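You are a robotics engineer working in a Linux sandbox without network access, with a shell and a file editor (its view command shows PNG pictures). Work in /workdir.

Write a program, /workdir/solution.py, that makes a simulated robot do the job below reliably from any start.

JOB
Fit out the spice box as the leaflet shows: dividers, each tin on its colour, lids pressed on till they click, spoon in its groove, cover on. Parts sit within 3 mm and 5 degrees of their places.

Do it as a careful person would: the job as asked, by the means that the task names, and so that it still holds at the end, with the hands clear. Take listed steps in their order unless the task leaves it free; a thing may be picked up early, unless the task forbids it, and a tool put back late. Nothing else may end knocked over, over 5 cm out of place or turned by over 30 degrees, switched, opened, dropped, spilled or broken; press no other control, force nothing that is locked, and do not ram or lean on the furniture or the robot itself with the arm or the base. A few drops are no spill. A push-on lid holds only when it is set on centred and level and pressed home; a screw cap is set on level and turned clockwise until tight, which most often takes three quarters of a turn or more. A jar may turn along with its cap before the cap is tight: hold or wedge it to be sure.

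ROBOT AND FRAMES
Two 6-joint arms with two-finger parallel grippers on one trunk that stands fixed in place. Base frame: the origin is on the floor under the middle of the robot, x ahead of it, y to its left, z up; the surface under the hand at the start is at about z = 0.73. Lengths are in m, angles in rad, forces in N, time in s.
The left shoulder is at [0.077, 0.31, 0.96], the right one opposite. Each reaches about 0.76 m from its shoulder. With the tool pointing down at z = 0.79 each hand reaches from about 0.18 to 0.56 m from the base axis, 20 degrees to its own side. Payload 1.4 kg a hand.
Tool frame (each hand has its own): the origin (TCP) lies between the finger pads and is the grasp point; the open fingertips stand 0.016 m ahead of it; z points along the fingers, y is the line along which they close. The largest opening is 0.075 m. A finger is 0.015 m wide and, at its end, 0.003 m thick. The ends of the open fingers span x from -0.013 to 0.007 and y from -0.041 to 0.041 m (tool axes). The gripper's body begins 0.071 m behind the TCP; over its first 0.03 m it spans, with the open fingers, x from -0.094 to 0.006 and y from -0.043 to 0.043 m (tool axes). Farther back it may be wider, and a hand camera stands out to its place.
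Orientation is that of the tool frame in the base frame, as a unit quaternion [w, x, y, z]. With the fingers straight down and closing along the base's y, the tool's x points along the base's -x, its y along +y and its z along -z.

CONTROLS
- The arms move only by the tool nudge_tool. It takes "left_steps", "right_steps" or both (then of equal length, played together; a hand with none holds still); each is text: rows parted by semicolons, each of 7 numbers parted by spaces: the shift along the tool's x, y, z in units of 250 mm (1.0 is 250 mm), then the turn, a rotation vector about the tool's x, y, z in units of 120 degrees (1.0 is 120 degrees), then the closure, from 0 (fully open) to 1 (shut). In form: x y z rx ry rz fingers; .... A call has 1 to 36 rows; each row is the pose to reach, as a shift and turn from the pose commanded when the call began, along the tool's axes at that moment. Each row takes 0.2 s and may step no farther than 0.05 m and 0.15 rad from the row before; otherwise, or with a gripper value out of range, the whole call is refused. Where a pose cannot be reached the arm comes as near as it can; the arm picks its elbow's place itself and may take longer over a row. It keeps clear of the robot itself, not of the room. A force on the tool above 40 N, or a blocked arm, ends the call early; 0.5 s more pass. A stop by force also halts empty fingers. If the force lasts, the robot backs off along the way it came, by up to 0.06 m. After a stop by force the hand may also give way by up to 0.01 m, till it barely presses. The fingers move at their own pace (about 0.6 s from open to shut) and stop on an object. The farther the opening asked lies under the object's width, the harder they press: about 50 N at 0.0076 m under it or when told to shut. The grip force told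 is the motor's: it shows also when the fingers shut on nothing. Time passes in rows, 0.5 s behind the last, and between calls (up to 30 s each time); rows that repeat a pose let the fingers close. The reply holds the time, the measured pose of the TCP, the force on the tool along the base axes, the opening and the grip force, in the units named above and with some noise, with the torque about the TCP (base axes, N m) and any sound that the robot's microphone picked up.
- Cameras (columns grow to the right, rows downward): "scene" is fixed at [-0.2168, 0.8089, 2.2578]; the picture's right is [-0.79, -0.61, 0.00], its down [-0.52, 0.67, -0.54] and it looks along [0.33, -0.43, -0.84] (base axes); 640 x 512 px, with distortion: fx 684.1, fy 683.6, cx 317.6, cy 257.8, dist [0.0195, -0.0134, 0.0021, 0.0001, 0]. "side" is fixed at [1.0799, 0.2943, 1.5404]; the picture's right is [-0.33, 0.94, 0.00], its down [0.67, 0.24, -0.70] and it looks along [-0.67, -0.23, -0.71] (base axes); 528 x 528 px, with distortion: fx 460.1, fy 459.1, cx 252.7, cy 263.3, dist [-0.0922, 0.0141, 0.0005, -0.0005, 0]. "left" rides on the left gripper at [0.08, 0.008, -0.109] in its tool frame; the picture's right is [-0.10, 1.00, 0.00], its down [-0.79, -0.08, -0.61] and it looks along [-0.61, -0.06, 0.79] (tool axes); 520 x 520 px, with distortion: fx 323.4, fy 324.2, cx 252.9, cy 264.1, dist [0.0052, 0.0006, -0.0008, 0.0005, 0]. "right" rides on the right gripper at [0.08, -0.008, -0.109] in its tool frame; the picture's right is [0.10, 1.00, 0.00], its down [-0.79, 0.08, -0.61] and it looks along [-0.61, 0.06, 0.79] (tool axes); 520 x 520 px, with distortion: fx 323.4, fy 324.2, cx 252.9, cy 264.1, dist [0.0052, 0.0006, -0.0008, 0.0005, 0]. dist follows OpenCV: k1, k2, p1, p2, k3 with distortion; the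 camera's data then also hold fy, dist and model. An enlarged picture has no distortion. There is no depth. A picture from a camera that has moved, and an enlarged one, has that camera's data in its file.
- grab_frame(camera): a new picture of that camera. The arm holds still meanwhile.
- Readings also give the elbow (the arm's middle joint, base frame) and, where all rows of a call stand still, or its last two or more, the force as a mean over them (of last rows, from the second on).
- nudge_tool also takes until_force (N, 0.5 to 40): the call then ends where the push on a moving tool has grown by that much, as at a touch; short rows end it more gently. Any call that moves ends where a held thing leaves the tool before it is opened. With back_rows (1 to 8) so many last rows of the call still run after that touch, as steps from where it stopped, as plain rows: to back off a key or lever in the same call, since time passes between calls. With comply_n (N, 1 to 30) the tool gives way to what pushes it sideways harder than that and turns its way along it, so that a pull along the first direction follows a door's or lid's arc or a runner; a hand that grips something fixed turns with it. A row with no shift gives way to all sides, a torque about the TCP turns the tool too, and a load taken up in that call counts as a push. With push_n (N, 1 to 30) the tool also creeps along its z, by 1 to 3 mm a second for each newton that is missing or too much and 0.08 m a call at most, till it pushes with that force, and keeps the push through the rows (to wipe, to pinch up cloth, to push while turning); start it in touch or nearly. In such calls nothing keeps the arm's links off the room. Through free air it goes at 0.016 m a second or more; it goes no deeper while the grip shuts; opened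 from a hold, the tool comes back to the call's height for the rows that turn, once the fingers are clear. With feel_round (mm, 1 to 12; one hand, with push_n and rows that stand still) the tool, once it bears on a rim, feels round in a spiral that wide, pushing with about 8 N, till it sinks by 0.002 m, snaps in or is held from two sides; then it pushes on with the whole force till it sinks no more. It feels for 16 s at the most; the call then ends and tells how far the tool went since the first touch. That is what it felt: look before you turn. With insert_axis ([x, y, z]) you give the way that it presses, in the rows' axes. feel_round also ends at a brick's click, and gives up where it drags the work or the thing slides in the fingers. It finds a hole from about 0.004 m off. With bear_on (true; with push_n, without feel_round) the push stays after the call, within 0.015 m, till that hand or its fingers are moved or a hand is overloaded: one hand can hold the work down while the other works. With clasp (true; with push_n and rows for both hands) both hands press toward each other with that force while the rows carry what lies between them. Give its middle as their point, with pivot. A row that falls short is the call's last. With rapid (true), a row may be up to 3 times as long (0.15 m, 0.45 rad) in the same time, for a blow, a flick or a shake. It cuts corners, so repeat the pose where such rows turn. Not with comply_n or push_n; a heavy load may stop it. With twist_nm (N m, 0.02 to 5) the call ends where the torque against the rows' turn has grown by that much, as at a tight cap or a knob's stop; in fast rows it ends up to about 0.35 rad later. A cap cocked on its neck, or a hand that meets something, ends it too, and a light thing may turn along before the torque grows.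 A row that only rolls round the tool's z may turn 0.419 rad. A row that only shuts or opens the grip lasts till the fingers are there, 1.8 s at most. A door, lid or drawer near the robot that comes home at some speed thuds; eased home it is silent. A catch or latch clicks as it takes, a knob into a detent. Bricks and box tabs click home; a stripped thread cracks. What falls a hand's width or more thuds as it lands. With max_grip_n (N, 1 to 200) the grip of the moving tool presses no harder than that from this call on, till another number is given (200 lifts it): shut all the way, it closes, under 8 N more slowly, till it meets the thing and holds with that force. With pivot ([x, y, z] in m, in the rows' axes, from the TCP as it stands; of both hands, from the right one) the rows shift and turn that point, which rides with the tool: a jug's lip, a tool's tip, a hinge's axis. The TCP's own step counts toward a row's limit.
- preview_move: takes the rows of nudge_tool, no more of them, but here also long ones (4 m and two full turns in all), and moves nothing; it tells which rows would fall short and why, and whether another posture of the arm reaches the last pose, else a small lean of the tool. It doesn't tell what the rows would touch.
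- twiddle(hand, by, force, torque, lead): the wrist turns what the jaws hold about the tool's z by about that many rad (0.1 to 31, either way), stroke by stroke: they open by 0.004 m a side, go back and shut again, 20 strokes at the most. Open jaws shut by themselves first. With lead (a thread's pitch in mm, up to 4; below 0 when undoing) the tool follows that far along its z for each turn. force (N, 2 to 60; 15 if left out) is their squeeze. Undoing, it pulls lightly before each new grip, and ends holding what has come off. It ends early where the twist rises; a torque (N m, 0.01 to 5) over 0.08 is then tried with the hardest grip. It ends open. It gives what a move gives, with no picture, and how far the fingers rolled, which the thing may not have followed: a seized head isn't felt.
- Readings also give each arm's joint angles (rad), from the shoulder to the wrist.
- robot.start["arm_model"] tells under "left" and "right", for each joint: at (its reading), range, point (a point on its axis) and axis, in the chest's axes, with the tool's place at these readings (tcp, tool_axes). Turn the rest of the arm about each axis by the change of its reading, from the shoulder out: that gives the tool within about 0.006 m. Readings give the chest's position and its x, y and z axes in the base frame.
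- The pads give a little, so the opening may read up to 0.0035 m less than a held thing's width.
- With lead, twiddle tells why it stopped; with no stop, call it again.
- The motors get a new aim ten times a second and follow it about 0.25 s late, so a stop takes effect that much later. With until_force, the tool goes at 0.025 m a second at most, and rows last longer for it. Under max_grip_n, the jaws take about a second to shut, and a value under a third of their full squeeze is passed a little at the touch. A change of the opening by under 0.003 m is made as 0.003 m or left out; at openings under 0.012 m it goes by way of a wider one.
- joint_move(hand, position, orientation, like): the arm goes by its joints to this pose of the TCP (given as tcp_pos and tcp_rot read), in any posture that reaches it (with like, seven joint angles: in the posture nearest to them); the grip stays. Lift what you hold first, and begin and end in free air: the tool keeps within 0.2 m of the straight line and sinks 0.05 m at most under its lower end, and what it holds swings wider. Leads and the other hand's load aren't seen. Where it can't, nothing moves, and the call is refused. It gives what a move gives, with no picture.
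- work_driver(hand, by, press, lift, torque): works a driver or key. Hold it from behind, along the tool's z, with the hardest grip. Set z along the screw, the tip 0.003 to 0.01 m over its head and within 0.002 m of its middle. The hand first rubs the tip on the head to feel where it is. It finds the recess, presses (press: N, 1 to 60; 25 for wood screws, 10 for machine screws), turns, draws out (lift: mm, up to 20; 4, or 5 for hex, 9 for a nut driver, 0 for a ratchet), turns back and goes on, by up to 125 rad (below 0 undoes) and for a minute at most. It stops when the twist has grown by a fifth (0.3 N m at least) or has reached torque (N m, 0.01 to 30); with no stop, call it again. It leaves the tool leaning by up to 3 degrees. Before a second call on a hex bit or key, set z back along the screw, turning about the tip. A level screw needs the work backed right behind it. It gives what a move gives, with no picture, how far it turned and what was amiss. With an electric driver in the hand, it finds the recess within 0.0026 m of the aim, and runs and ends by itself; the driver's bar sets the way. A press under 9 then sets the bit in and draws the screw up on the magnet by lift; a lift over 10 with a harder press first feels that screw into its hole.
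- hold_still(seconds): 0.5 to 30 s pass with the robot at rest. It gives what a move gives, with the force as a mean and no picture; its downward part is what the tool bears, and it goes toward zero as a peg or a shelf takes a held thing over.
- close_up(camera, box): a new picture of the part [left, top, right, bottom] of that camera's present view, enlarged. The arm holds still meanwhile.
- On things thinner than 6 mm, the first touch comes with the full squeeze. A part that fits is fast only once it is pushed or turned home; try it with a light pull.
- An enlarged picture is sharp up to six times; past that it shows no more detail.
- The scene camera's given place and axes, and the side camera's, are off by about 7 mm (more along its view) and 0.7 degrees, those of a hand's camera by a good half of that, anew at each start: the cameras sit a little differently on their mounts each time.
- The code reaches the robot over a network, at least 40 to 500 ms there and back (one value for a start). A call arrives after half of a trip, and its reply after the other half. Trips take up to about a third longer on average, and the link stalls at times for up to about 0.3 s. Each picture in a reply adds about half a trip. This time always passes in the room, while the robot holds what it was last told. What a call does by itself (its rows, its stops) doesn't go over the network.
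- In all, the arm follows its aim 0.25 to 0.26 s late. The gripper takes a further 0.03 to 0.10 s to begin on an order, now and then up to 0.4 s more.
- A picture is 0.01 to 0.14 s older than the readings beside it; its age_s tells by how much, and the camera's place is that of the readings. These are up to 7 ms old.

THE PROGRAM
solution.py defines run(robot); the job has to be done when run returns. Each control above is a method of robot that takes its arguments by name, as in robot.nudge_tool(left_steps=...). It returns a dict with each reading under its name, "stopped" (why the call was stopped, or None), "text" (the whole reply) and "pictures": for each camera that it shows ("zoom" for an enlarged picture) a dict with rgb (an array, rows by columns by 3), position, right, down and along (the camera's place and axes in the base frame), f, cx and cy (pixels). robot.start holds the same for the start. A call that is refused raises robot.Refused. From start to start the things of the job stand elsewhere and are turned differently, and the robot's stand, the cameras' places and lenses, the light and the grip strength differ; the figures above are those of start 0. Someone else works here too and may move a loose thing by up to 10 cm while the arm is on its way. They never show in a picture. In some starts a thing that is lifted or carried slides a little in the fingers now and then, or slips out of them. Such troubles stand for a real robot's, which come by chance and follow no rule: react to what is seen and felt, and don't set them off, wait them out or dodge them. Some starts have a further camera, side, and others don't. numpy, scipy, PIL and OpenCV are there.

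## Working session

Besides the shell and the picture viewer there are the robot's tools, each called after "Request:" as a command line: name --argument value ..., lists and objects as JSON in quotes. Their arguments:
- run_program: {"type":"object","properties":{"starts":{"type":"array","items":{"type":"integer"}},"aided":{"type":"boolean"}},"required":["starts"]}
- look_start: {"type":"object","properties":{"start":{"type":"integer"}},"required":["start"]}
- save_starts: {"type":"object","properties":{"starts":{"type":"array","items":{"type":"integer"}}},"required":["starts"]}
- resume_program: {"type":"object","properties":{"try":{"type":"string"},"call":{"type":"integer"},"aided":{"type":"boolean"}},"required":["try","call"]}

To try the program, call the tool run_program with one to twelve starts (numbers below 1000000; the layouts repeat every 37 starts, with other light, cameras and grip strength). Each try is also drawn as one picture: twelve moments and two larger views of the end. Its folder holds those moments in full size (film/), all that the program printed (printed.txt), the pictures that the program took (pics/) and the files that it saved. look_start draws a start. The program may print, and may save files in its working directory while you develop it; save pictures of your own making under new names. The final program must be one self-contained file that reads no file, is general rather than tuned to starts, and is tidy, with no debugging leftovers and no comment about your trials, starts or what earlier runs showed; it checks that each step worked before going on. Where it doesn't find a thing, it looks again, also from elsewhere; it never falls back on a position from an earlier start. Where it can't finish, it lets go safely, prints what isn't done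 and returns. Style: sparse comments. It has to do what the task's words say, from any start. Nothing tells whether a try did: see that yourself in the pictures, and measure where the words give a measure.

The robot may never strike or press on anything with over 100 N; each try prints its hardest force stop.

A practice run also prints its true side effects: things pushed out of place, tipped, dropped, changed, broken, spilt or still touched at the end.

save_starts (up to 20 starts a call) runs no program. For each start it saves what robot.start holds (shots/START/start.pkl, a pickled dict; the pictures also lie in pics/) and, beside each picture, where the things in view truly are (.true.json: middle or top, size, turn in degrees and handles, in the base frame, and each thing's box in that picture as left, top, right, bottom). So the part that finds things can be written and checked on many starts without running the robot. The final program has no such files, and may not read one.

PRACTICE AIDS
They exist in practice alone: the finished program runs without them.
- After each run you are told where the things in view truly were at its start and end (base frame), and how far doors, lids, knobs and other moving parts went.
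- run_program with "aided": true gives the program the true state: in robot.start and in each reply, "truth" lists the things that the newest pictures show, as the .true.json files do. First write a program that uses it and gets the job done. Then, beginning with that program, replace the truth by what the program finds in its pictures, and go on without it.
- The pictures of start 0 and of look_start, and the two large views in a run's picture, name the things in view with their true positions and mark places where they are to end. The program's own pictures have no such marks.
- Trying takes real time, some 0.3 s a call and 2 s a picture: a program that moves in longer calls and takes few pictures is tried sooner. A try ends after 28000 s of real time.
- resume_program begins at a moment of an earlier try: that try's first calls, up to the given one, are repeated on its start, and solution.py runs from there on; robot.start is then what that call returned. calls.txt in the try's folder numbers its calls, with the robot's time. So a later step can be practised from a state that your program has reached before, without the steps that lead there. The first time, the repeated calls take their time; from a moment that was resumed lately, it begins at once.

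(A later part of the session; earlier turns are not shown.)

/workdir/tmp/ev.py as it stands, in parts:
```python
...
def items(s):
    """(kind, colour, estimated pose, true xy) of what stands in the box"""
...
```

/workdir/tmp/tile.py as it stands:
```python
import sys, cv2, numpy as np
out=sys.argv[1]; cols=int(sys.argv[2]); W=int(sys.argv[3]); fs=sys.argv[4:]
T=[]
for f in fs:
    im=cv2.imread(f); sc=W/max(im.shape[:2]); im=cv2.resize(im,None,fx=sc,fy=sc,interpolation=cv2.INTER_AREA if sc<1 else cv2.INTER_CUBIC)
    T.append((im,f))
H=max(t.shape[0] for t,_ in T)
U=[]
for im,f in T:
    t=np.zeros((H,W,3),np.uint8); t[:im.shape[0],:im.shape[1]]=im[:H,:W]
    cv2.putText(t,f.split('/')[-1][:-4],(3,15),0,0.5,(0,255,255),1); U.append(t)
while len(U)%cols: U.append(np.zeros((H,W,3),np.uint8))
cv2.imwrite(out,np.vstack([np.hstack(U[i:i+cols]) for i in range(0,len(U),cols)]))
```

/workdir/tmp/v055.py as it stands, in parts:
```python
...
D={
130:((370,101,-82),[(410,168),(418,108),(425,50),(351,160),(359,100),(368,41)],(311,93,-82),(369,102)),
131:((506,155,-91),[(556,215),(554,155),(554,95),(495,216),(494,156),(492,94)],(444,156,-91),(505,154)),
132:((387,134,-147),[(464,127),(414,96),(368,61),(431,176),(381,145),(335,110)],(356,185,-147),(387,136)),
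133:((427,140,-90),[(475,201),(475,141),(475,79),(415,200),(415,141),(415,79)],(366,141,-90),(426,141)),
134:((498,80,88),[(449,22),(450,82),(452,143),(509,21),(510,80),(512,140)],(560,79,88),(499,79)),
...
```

View /workdir/runs/055_start131/film.png

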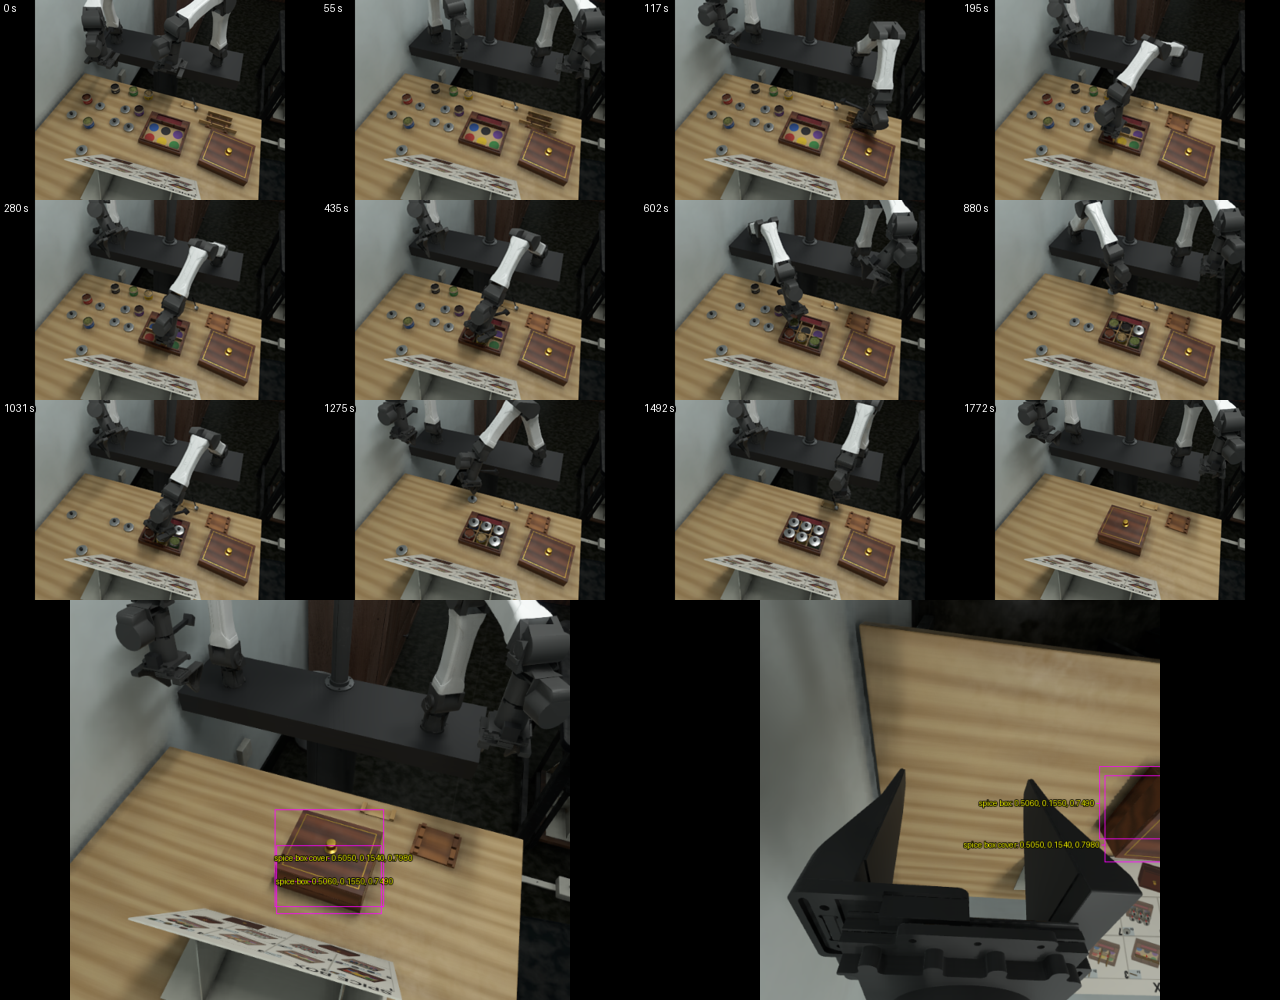

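```bash
cd /workdir && cat >> tmp/v055.py <<'E'
for k,(b,t,s,c) in D.items():
    a=np.radians(b[2]);R=np.array([[np.cos(a),-np.sin(a)],[np.sin(a),np.cos(a)]])
    print(k,[None if q is None else tuple(np.round(R.T@(np.array(q)-b[:2])-[0,18.25]-p,1).tolist()) for p,q in zip(S,t)])
E
./py tmp/v055.py | tail -12; ls runs/055_start132/pics | grep png | tail -40; tail -90 runs/055_start132/calls.txt | tr '\n' ';'
```

```text
130 [(-0.8, 0.7), (-0.3, 0.3), (-1.8, -0.9), (-1.1, 1.1), (-0.5, 0.7), (-0.9, 1.4)]
131 [(-0.9, 0.7), (-0.8, -0.3), (-0.8, 0.8), (-0.8, -0.3), (-0.8, -0.3), (1.2, -1.2)]
132 [(-0.8, -0.4), (-1.9, -1.7), (-4.3, 2.6), (0.2, 0.5), (-1.0, -0.7), (-3.3, 3.6)]
133 [(-1.0, -0.2), (-1.0, -0.2), (1.0, -0.3), (0.0, -0.2), (-1.0, -0.2), (1.0, -0.3)]
134 [(0.3, -1.3), (0.3, -0.2), (1.4, -0.1), (1.4, -1.3), (0.4, -0.2), (0.5, -0.1)]
135 [(0.5, -1.8), (-0.1, -1.0), (-0.7, -0.2), (0.3, -1.1), (-0.3, -0.3), (0.9, -1.7)]
136 [(-2.0, -0.2), (-1.0, -0.2), (-2.0, 1.8), None, (-0.0, -1.2), (-1.0, 0.7)]
137 [(0.8, -0.5), (-1.5, -0.5), (-0.6, -0.2), (0.1, -1.1), (0.2, 0.4), (-0.8, 1.1)]
138 [(0.0, -0.2), (2.0, 0.8), (0.0, 1.7), (0.0, 0.8), (-0.0, -0.2), (-1.0, 0.7)]
139 [(-0.6, -1.0), (-0.4, 0.8), (-0.4, 0.7), (0.3, 0.9), (-1.5, 1.8), (-1.4, 1.7)]
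140 [(-0.5, -0.4), (0.6, -0.1), (0.7, 1.1), (-0.4, 1.5), (0.9, -1.2), (-1.0, -1.2)]
141 [(-1.0, -1.2), (-1.0, 0.8), (-2.0, 0.8), (0.0, -1.2), (-1.0, -1.2), (1.0, -0.3)]
670_left.png
672_left.png
679_left.png
680_zoom.png
687_left.png
688_zoom.png
691_left.png
692_zoom.png
694_left.png
697_left.png
700_zoom.png
702_zoom.png
704_zoom.png
706_zoom.png
708_zoom.png
710_zoom.png
712_zoom.png
715_zoom.png
717_left.png
719_left.png
729_left.png
731_left.png
733_left.png
735_left.png
737_left.png
739_left.png
741_left.png
743_left.png
746_left.png
748_left.png
750_left.png
752_left.png
760_zoom.png
762_zoom.png
764_zoom.png
766_zoom.png
768_zoom.png
770_zoom.png
772_zoom.png
776_zoom.png
635 1061.3 s nudge_tool;636 1062.3 s nudge_tool;637 1062.4 s grab_frame;638 1062.5 s close_up;639 1064.5 s nudge_tool;640 1066.9 s nudge_tool;641 1067.0 s grab_frame;642 1067.1 s close_up;643 1074.3 s nudge_tool;644 1074.3 s grab_frame;645 1078.0 s nudge_tool;646 1078.1 s grab_frame;647 1079.3 s nudge_tool;648 1080.9 s nudge_tool;649 1081.0 s close_up;650 1086.8 s nudge_tool;651 1086.8 s close_up;652 1090.4 s nudge_tool;653 1090.5 s close_up;654 1094.2 s nudge_tool;655 1094.2 s close_up;656 1097.9 s nudge_tool;657 1097.9 s close_up;658 1101.6 s nudge_tool;659 1101.6 s close_up;660 1108.5 s nudge_tool;661 1108.5 s close_up;662 1110.1 s nudge_tool;663 1111.8 s nudge_tool;664 1111.9 s close_up;665 1118.7 s nudge_tool;666 1118.7 s grab_frame;667 1122.4 s nudge_tool;668 1122.4 s grab_frame;669 1123.7 s nudge_tool;670 1125.3 s nudge_tool;671 1127.3 s nudge_tool;672 1128.0 s nudge_tool;673 1128.8 s joint_move;674 1133.0 s nudge_tool;675 1134.0 s joint_move;676 1136.1 s nudge_tool;677 1136.2 s grab_frame;678 1139.8 s nudge_tool;679 1139.9 s grab_frame;680 1152.0 s nudge_tool;681 1152.1 s grab_frame;682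 1155.7 s nudge_tool;683 1155.8 s grab_frame;684 1167.8 s nudge_tool;685 1167.8 s grab_frame;686 1170.5 s nudge_tool;687 1170.5 s grab_frame;688 1181.7 s nudge_tool;689 1181.8 s grab_frame;690 1185.2 s nudge_tool;691 1185.3 s grab_frame;692 1198.9 s nudge_tool;693 1199.0 s grab_frame;694 1201.6 s nudge_tool;695 1201.7 s grab_frame;696 1217.8 s nudge_tool;697 1217.8 s grab_frame;698 1221.5 s nudge_tool;699 1221.6 s grab_frame;700 1222.7 s nudge_tool;701 1223.7 s nudge_tool;702 1224.7 s nudge_tool;703 1225.8 s nudge_tool;704 1227.4 s nudge_tool;705 1231.0 s nudge_tool;706 1235.3 s nudge_tool;707 1235.3 s close_up;708 1238.9 s nudge_tool;709 1239.0 s close_up;710 1242.5 s nudge_tool;711 1242.6 s close_up;712 1246.4 s nudge_tool;713 1246.5 s close_up;714 1250.1 s nudge_tool;715 1250.2 s close_up;716 1253.8 s nudge_tool;717 1253.9 s close_up;718 1260.7 s nudge_tool;719 1260.9 s close_up;720 1262.4 s nudge_tool;721 1264.1 s nudge_tool;722 1264.2 s close_up;723 1267.8 s nudge_tool;724 1272.1 s nudge_tool;
```

View /workdir/runs/055_start132/film.png

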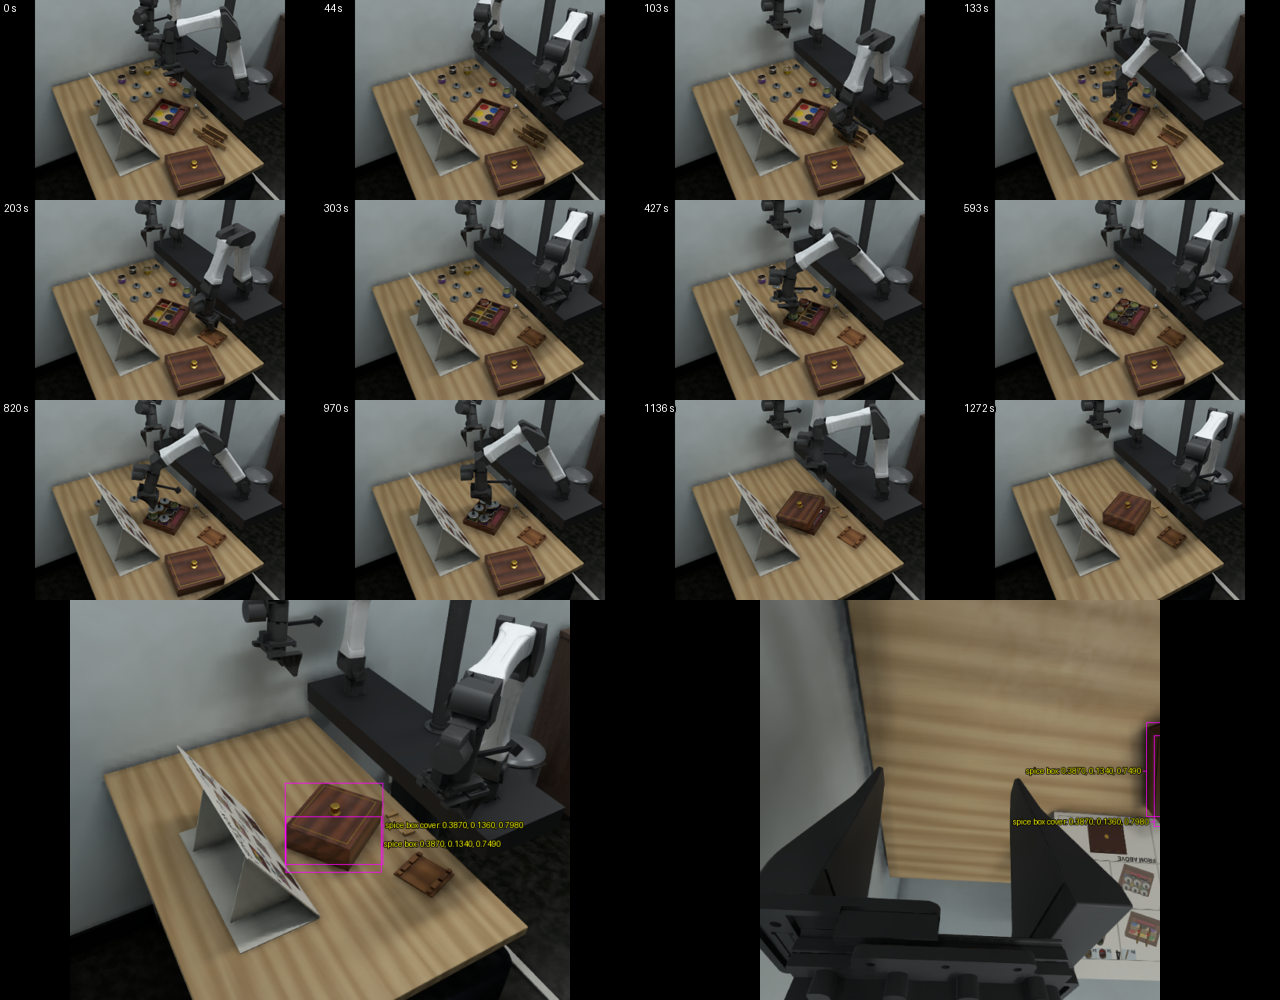

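```bash
cd /workdir && P=runs/055_start132/pics; ./py tmp/tile.py tmp/a.png 4 400 $P/692_zoom.png $P/694_left.png $P/697_left.png $P/700_zoom.png $P/702_zoom.png $P/704_zoom.png $P/706_zoom.png $P/708_zoom.png $P/710_zoom.png $P/712_zoom.png $P/715_zoom.png $P/717_left.png $P/719_left.png $P/729_left.png $P/750_left.png $P/752_left.png
```

```text
(no output)
```

View /workdir/tmp/a.png

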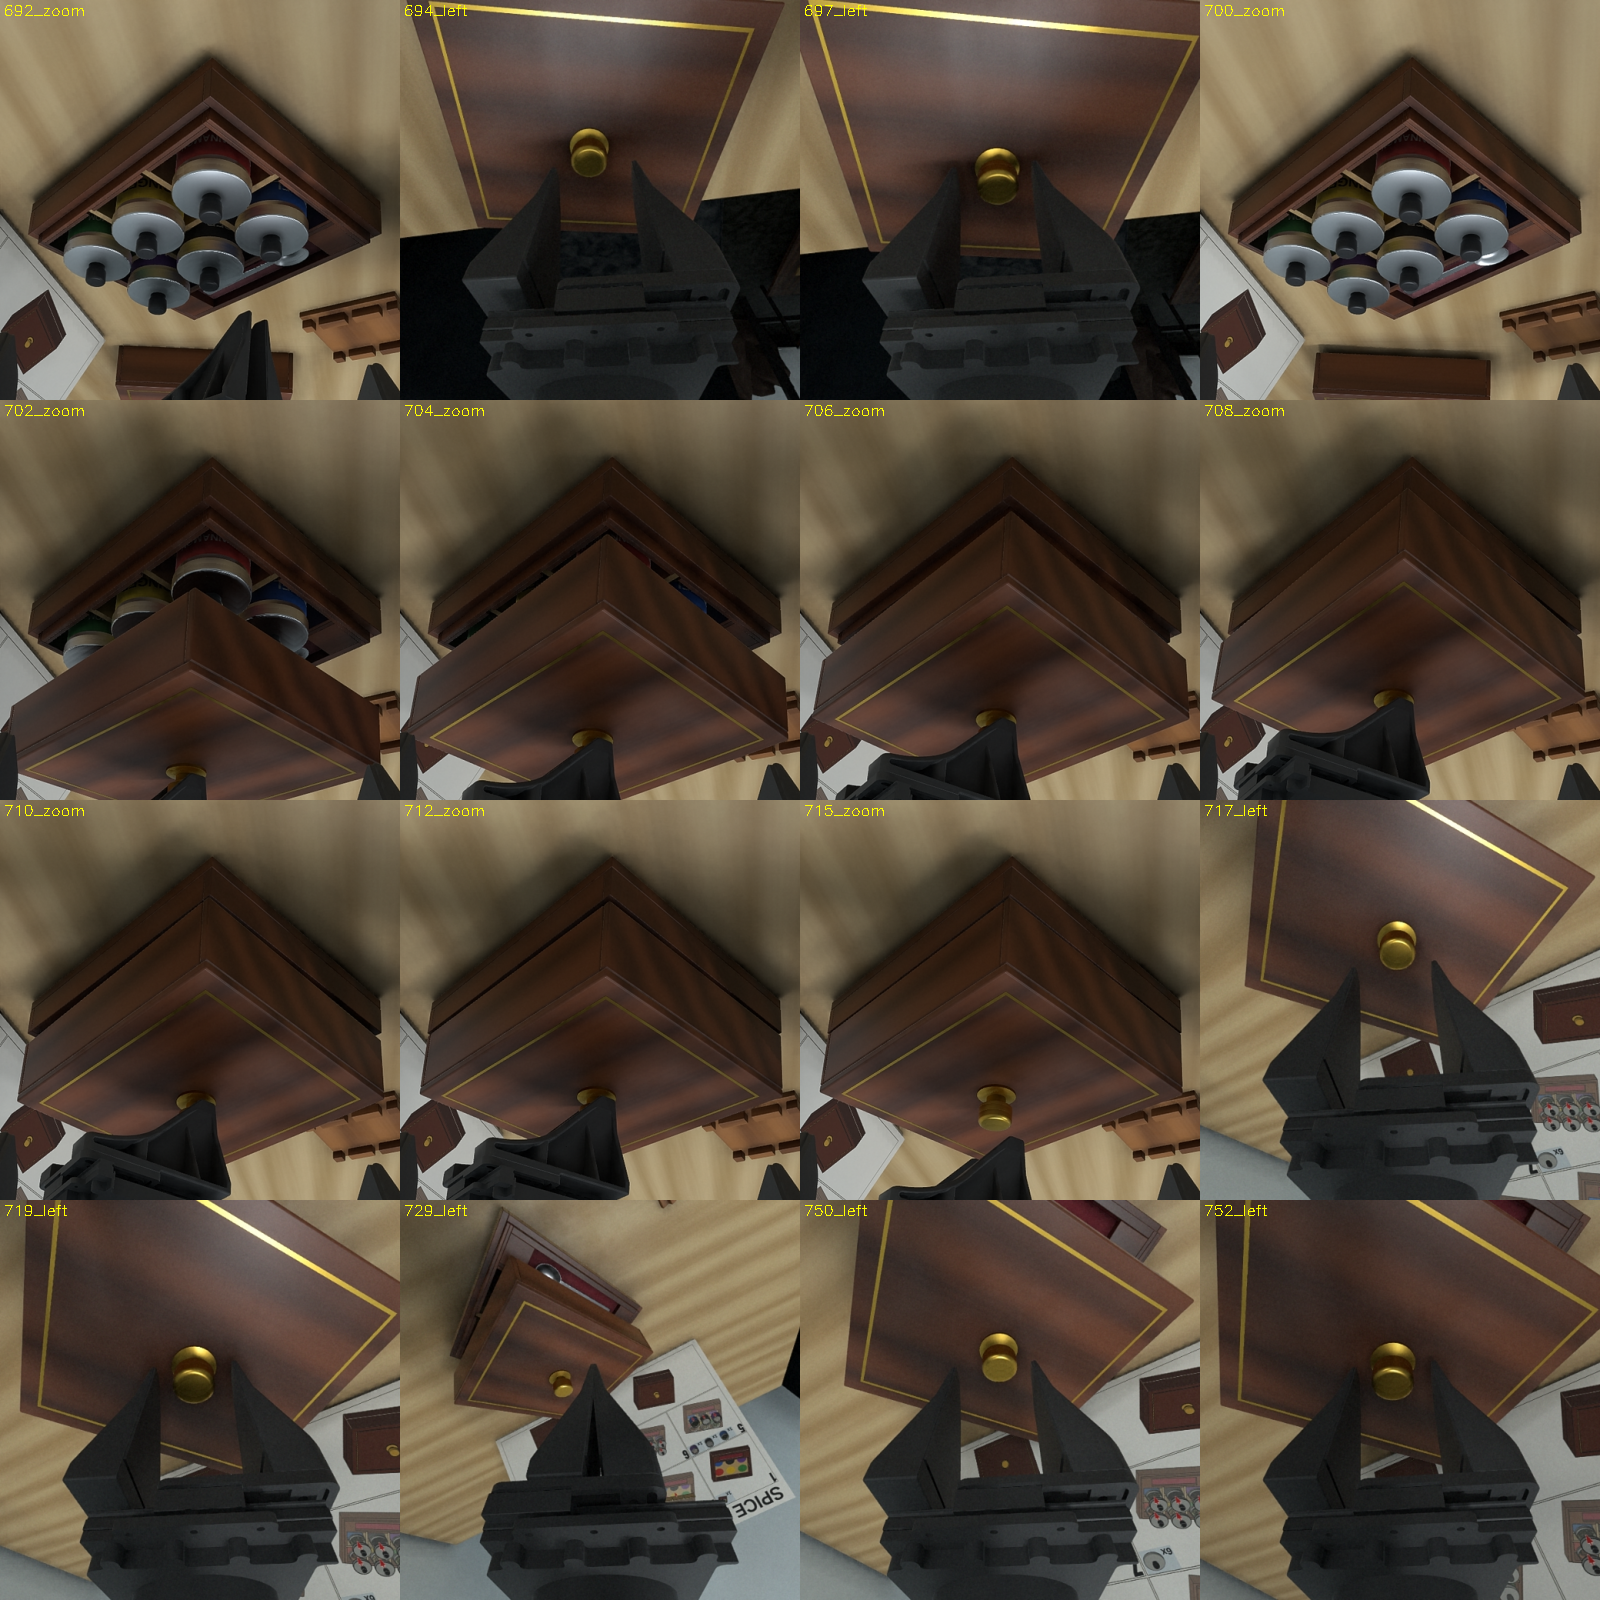

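```bash
cd /workdir && cat tmp/off.py; cat tmp/o6.py; cat devkit.py | head -120; cat pipeline.py
```

```text
"""offline replay of pictures of a final run on a checkpoint of a dev run of the same start"""
import sys; sys.path.insert(0,'/workdir')
from devkit import *
from job import *
import json, cv2, job as jobmod
def ck(run,name):
    L=pickle.load(open(glob.glob(f'/workdir/runs/{run}')[0]+'/log.pkl','rb'))
    best=None
    for i,(n,k,r,t) in enumerate(L):
        if 'left_tcp_pos' in r:
            f=f'/workdir/ck/{key(r)}.pkl'
            if os.path.exists(f):
                J,m,nm=pickle.load(open(f,'rb'))
                if nm==name: best=J; J.world.__dict__.setdefault('edge',J.world.__dict__.get('wall'))
    return best
def pic(run,name):
    p=f'/workdir/runs/{run}/pics/{name}'; d=json.load(open(p+'.json')); d['rgb']=cv2.imread(p+'.png')[:,:,::-1].copy(); return d
class Fake:
    Refused=Exception
    def __init__(s,J,run): s.J,s.run,s.q,s.n=J,run,[],0; J.link.robot=s
    def count(s): return s.n
    def set(s,arm,name,opening=None):
        d=pic(s.run,name); T=View(d).told@inv(MOUNT[arm.name]); L=s.J.link.last
        L[arm.name+'_tcp_pos']=T[:3,3]; L[arm.name+'_tcp_rot']=to_quat(T[:3,:3]); arm.aim=T
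        if opening is not None: L[arm.name+'_opening']=opening
        if arm.lens is None or not name.endswith('zoom'): arm.lens=View(d)
        s.n=int(name.split('_')[0]); s.q.append(d)
    def grab_frame(s,camera): return {'pictures':{camera:s.q.pop(0)}}
    def close_up(s,camera,box): return {'pictures':{'zoom':s.q.pop(0)}}
jobmod.note=lambda *w:print(*w)
os.makedirs('/workdir/tmp/off',exist_ok=True); os.chdir('/workdir/tmp/off')
from off import *
J=ck('051_start112','d0'); F=Fake(J,'050_start112'); w=J.world; w.dividers[1].shape=divider_shape(.06)
d=w.dividers[1]; trip=J.plan(d); trip.held=inv(trip.grasp.T); w.take(d); trip.arm.holding=.001
for a in J.arms: a.skew=np.eye(4)
ims=[]
for k,(a,z) in enumerate(((101,102),(104,105),(108,109),(115,116))):
    F.set(trip.arm,f'{a}_left',.004); F.set(J.other(trip.arm),f'{z}_zoom',.075); J.observe(trip,k==0)
    own,far=trip.views
    im=np.ascontiguousarray((255*(far.img[:,:,::-1]/255)**.6).astype(np.uint8)); im[far.blocked>0,2]=160; ims.append(im)
cv2.imwrite('/workdir/tmp/t.png',np.vstack([np.hstack(ims[:2]),np.hstack(ims[2:])]))
import sys; sys.path.insert(0,'/workdir'); sys.path.insert(0,'/workdir/src')
import pickle, time
class Rec:
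    """logs every call"""
    def __init__(s,robot):
        s._r=robot; s.base=0; s.start=robot.start; s.Refused=robot.Refused
        s.log=[('start',{},{k:v for k,v in robot.start.items() if k!='pictures'},0)]; s.t0=time.time()
    def __getattr__(s,name):
        def f(**k):
            r=getattr(s._r,name)(**k)
            s.log.append((name,k,{a:b for a,b in r.items() if a!='pictures'},time.time()-s.t0)); return r
        return f
    def count(s): return len(s.log)-1+s.base
    def save(s): pickle.dump(s.log,open('log.pkl','wb'))
import os, glob, traceback, numpy as np
np.set_printoptions(precision=1,suppress=True,linewidth=170)
def key(r): return '_'.join('%.4f'%v for v in [r['t']/100,*r['left_tcp_pos'],*r['right_tcp_pos']])
def checkpoint(job,name):
    """pickle the job with the number of calls made so far"""
    R=job.link.robot
    if R.log[-1][0] in('grab_frame','close_up'): job.link.call('hold_still',seconds=.5)
    job.debug=None; job.world.tried=[]
    if job.trip is not None: job.trip.views=None
    job.__dict__.pop('after',None)
    for a in job.arms:
        if a.lens is not None: a.lens=__import__('copy').copy(a.lens); a.lens.rgb=a.lens.img=a.lens.tones=a.lens.blocked=None
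    job.link.robot=None; last=job.link.last; job.link.last={k:v for k,v in last.items() if k not in('pictures','truth')}
    n=len(R.log)-1+R.base; os.makedirs('/workdir/ck',exist_ok=True)
    pickle.dump((job,n,name),open(f'/workdir/ck/{key(last)}.pkl','wb')); job.link.robot=R; job.link.last=last
    print(f'{name}@{n}',end=' ',flush=True)
def restore(R):
    if R.start['t']==0: return None
    vec=lambda k:np.array(k.split('_'),float); me=vec(key(R.start))
    f=min(glob.glob('/workdir/ck/*.pkl'),key=lambda f:np.linalg.norm(vec(os.path.basename(f)[:-4])-me)); print('restored, off by %.4f'%np.linalg.norm(vec(os.path.basename(f)[:-4])-me))
    job,R.base,name=pickle.load(open(f,'rb')); job.link.robot=R; job.link.last=R.start; job.stage=name; job.world.__dict__.setdefault('edge',job.world.__dict__.get('wall')); return job
def mm(d): return ' '.join(f'{v:.1f}' for v in np.r_[np.asarray(d[:3])*1e3,np.degrees(d[3:])])
def harness(f):
    def run(robot):
        R=Rec(robot)
        try: f(R)
        except Exception: print('\n'.join(traceback.format_exc().splitlines()[-7:]))
        finally: R.save()
    return run
def refresh(J):
    """take shapes, grasps and the like from the current code"""
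    import job
    class S: start=J.start0; Refused=Exception
    N=job.Job(S())
    for a,b in zip(J.world.things,N.world.things):
        for k,v in b.__dict__.items():
            if k not in('T','done','riders','last','tin','fast','tries') and not (a.kind=='lid' and k in('seat','name')) or k not in a.__dict__: a.__dict__[k]=v
    for a,b in [(J,N),(J.link,N.link),(J.world,N.world),*zip(J.arms,N.arms)]:
        for k,v in b.__dict__.items(): a.__dict__.setdefault(k,v)
    for a in J.arms:
        if a.lens is None: a.look()
def begin(R):
    import job
    J=restore(R)
    if J is None:
        J=job.Job(R); J.start0={k:v for k,v in R.start.items() if k not in('pictures','truth')}; J.survey(); checkpoint(J,'S')
    else: refresh(J)
    job.Job.after=lambda s,t: t.done and checkpoint(s,t.kind[0]+str(s.world.parts.index(t)))
    return J

def note(*words): print(*words,file=open('notes.txt','a'))
def snap(job,fits):
    import cv2
    from core import apply
    ims={}
    for f in fits:
        k=0
        for t in getattr(f,'traces',[]):
            im=ims.setdefault(id(t.view),np.ascontiguousarray((255*(t.view.img[:,:,::-1]/255)**.75).astype(np.uint8)))
            g=f.good[k:k+len(t.P)] if f.count else np.zeros(len(t.P),bool); k+=len(t.P)
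            uv=t.view.project(apply(f.T,t.P)) if f is fits[-1] else t.uv
            for (u,v),ok in zip(np.rint(uv).astype(int),g):
                if 0<=v<im.shape[0] and 0<=u<im.shape[1]: im[v,u]=((0,255,0) if ok else (255,0,255)) if f is fits[-1] else ((255,255,0) if ok else (0,0,255))
    if ims: cv2.imwrite('d%04d.png'%job.link.robot.count(),np.hstack([cv2.resize(i,(520,520)) for i in ims.values()]))
def which(R):
    d=[np.linalg.norm(np.r_[R.start['left_tcp_pos'],R.start['right_tcp_pos']]-v) for v in np.load('/workdir/tmp/homes.npy')]
    return int(np.argmin(d))
import sys; sys.path.insert(0,'/workdir')
from devkit import *
from job import *
@harness
def run(R):
    J=begin(R)
    try: J.work()
    except Trouble as t: print('STOPPED',t)
    J.leave()
    print('left:',[t.name for t in J.world.todo()])
```

```bash
cd /workdir && for f in runs/04[0-9]*/notes.txt; do if grep -q "^cover" $f; then echo "$f $(grep -c '^cover' $f) $(grep -A40 '^cover' $f | grep ' obs' | tail -1 | cut -c1-110)"; fi; done | tail -70
```

```text
runs/041_start16/notes.txt 1   obs -0.8 -0.8 -0.3 -0.6 0.9 -0.7 | 0.88/754 -0.8 0.0 -0.1 -0.6 0.8 -0.3 | 0.74/57 0.1 0.7 -0.0 0.0 0.0 0.3 c
runs/041_start17/notes.txt 1   obs 1.3 3.8 -1.0 1.7 -0.8 0.5 | 0.43/369 -1.4 -1.3 -1.3 -1.2 0.4 0.3 | 0.81/98 2.2 2.4 0.0 0.0 -0.0 -0.5 c 0
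runs/041_start19/notes.txt 1   obs -7.1 4.4 7.0 1.1 2.2 -1.3 | 0.51/393 3.0 4.3 3.8 4.0 -2.8 -0.3 | 0.45/55 3.7 5.9 -0.0 0.0 0.0 1.5 c 0.32
runs/041_start21/notes.txt 1   obs 0.6 0.6 1.1 0.5 -0.1 0.1 | 0.90/752 -0.3 1.2 0.5 0.4 0.2 0.1 | 0.64/107 -0.2 0.0 -0.1 -0.0 0.0 -0.0 c 0.
runs/042_start17/notes.txt 1   obs -0.1 0.3 -0.7 0.1 -0.1 -0.1 | 0.81/456 -0.1 -0.2 -1.8 0.5 -0.5 -0.0 | F -2.8 c 117
runs/042_start19/notes.txt 2   obs 0.1 -1.7 -0.5 0.0 0.1 -0.1 | 0.93/434 0.0 0.0 -1.0 0.0 0.6 -0.0 | F -3.6 c 120
runs/042_start20/notes.txt 1   obs 2.1 -0.3 -0.3 0.2 0.1 -0.0 | 0.79/458 -0.1 0.0 -1.7 0.7 0.4 -0.0 | F -1.6 c 142
runs/042_start34/notes.txt 1   obs -1.9 -0.3 -0.6 -0.1 -0.1 -0.1 | 0.81/453 0.1 0.0 -0.4 -0.1 0.1 0.0 | F -1.8 c 164
runs/043_start11/notes.txt 1   obs -0.4 1.0 -0.7 -0.1 -0.5 0.2 | 0.85/466 0.2 0.1 -1.0 -0.0 -0.6 -0.1 | F -1.9 c 1169
runs/043_start20/notes.txt 1   obs -0.5 1.3 1.9 0.2 0.5 0.0 | 0.78/442 -0.0 -0.0 -0.0 -0.0 0.0 0.0 | F -2.6 c 949
runs/043_start23/notes.txt 4   obs 1.9 -3.1 -1.9 0.4 0.1 -0.1 | 0.85/483 0.1 -0.1 -0.6 -0.2 -0.0 -0.0 | F -2.8 c 1271
runs/043_start27/notes.txt 1   obs 3.2 -0.6 -0.7 0.4 0.1 0.2 | 0.79/457 -0.1 0.0 -1.2 0.4 0.1 -0.0 | F -2.3 c 1186
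runs/043_start34/notes.txt 1   obs 0.2 -0.8 0.4 -0.1 -0.4 -0.2 | 0.81/461 -0.0 0.1 -1.0 -0.2 0.4 -0.0 | F -2.5 c 956
runs/043_start5/notes.txt 2   obs 2.0 -0.0 -0.5 -0.1 0.1 -0.2 | 0.88/449 -0.0 -0.2 -1.9 0.6 -0.0 -0.0 | F -2.5 c 857
runs/043_start9/notes.txt 5   obs 0.3 -0.5 1.0 -0.3 0.2 -0.2 | 0.78/460 -0.2 -0.1 -1.3 -0.1 0.2 -0.0 | F -2.8 c 1463
runs/044_start41/notes.txt 1   obs -2.8 -0.2 -1.4 -0.2 0.1 0.1 | 0.82/471 0.2 -0.1 -1.0 -0.6 0.1 0.0 | F -2.1 c 753
runs/044_start48/notes.txt 1   obs -2.2 -0.4 -0.4 -0.3 0.2 0.1 | 0.82/451 0.1 0.0 -0.5 -0.2 0.1 0.0 | F -2.7 c 1047
runs/044_start55/notes.txt 1   obs -0.8 -0.8 0.2 -0.2 -0.1 -0.2 | 0.85/484 0.1 0.1 -0.5 -0.3 -0.0 -0.0 | F -3.3 c 704
runs/044_start69/notes.txt 1   obs 0.8 1.2 0.5 0.2 -0.1 -0.0 | 0.82/452 -0.0 -0.0 0.0 0.0 -0.0 -0.0 | F -3.0 c 897
runs/046_start0/notes.txt 1   obs 1.7 -0.2 -1.2 -0.1 0.2 -0.3 | 0.76/447 -0.5 -0.1 -6.1 0.2 0.3 -0.0 | F -2.0 c 781
runs/046_start1/notes.txt 1 
runs/046_start11/notes.txt 2   obs 0.0 1.1 -0.4 -0.2 0.0 -0.0 | 0.85/480 0.1 0.1 -0.0 -0.0 -0.0 0.0 | F -0.6 c 1160
runs/046_start12/notes.txt 1 
runs/046_start13/notes.txt 1   obs -1.4 -3.2 -1.1 0.1 -0.1 -0.1 | 0.78/463 0.0 0.1 -0.1 0.0 0.1 -0.0 | F -2.4 c 1106
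runs/046_start23/notes.txt 1   obs 0.2 1.7 -0.5 0.0 -0.2 -0.1 | 0.81/443 0.1 -0.2 -1.7 -0.0 -0.9 0.1 | F -3.3 c 1047
runs/046_start3/notes.txt 1   obs 0.4 0.7 0.6 0.1 0.2 -0.1 | 0.83/456 -0.1 -0.1 -2.5 0.4 -0.0 -0.0 | F -3.2 c 964
runs/046_start6/notes.txt 1 
runs/047_start42/notes.txt 1   obs -3.8 0.0 -2.1 0.0 -0.2 -0.1 | 0.85/436 0.2 -0.0 -2.2 -1.0 -0.4 -0.0 | F -2.9 c 802
runs/047_start44/notes.txt 2   obs 1.9 0.2 -1.2 -0.0 0.3 -0.1 | 0.82/413 -0.1 0.0 -2.0 1.3 -0.0 -0.0 | F -2.7 c 760
runs/047_start46/notes.txt 1   obs 1.2 1.0 0.1 0.2 0.2 0.1 | 0.79/450 -0.1 0.1 -1.3 0.7 -0.1 -0.0 | F -2.8 c 754
runs/047_start47/notes.txt 1   obs -2.6 -0.7 -1.4 -0.1 -0.1 0.0 | 0.81/474 -0.0 -0.1 -3.1 -1.2 0.8 -0.0 | F -1.8 c 681
runs/047_start50/notes.txt 1   obs -1.2 -3.1 -1.3 0.1 -0.1 -0.0 | 0.81/480 -0.1 -0.0 -2.8 -0.9 0.9 -0.0 | F -2.9 c 1033
runs/047_start52/notes.txt 1   obs -1.4 -0.4 -0.4 -0.0 -0.3 -0.1 | 0.76/443 0.1 -0.0 -2.9 -1.0 -0.4 0.0 | F -2.3 c 867
runs/047_start54/notes.txt 1   obs -1.3 -2.2 -1.1 -0.0 -0.1 0.1 | 0.80/457 -0.0 0.2 -1.9 0.0 1.1 -0.0 | F -2.8 c 769
runs/047_start60/notes.txt 1   obs 1.4 1.8 0.0 -0.1 -0.1 -0.2 | 0.84/466 -0.1 0.0 -0.2 0.0 -0.1 -0.0 | F -2.2 c 982
runs/047_start76/notes.txt 1   obs -2.3 -0.3 -0.8 -0.2 -0.0 0.2 | 0.85/425 0.0 0.0 -2.3 -0.5 0.4 0.0 | F -2.7 c 796
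runs/048_start59/notes.txt 1   obs 1.9 1.1 -0.5 0.0 0.2 -0.1 | 0.85/446 -0.1 0.0 -1.0 0.6 -0.1 -0.0 | F -2.8 c 671
runs/048_start61/notes.txt 1   obs 0.8 0.2 -0.8 0.1 0.2 -0.1 | 0.82/470 -0.0 -0.1 -1.9 0.4 -0.7 0.0 | F -1.8 c 639
runs/048_start63/notes.txt 1   obs 1.1 0.0 -0.3 0.1 0.2 -0.1 | 0.80/451 -0.2 -0.0 -1.9 0.9 -0.0 -0.0 | F -1.7 c 702
runs/048_start66/notes.txt 20   obs 5.8 -1.6 57.6 -0.4 -1.3 -0.3 | 0.38/113 5.1 -3.4 -3.5 -0.6 -1.4 -0.7 | F -1.2 c 1324
runs/048_start67/notes.txt 1   obs 3.6 0.5 -1.5 0.3 0.0 0.2 | 0.76/447 -0.1 0.2 -2.1 1.2 0.0 0.0 | F -2.9 c 746
runs/048_start68/notes.txt 8   obs 2.5 5.7 -2.6 0.1 0.1 0.2 | 0.79/417 0.0 -0.2 -3.0 -0.1 -0.5 0.0 | F -1.7 c 816
runs/048_start70/notes.txt 1   obs -2.1 -1.5 0.3 0.0 0.5 -0.1 | 0.86/413 0.1 0.2 -1.6 -0.1 0.9 0.1 | F -3.3 c 649
runs/048_start72/notes.txt 1   obs 1.9 0.8 -1.1 0.2 -0.1 0.1 | 0.81/456 -0.0 -0.2 -2.4 0.1 -0.7 -0.0 | F -3.3 c 630
runs/048_start73/notes.txt 1   obs -0.1 0.8 -0.3 0.2 -0.0 -0.0 | 0.83/476 -0.0 0.0 -0.8 0.2 -0.3 0.0 | F -2.5 c 752
```

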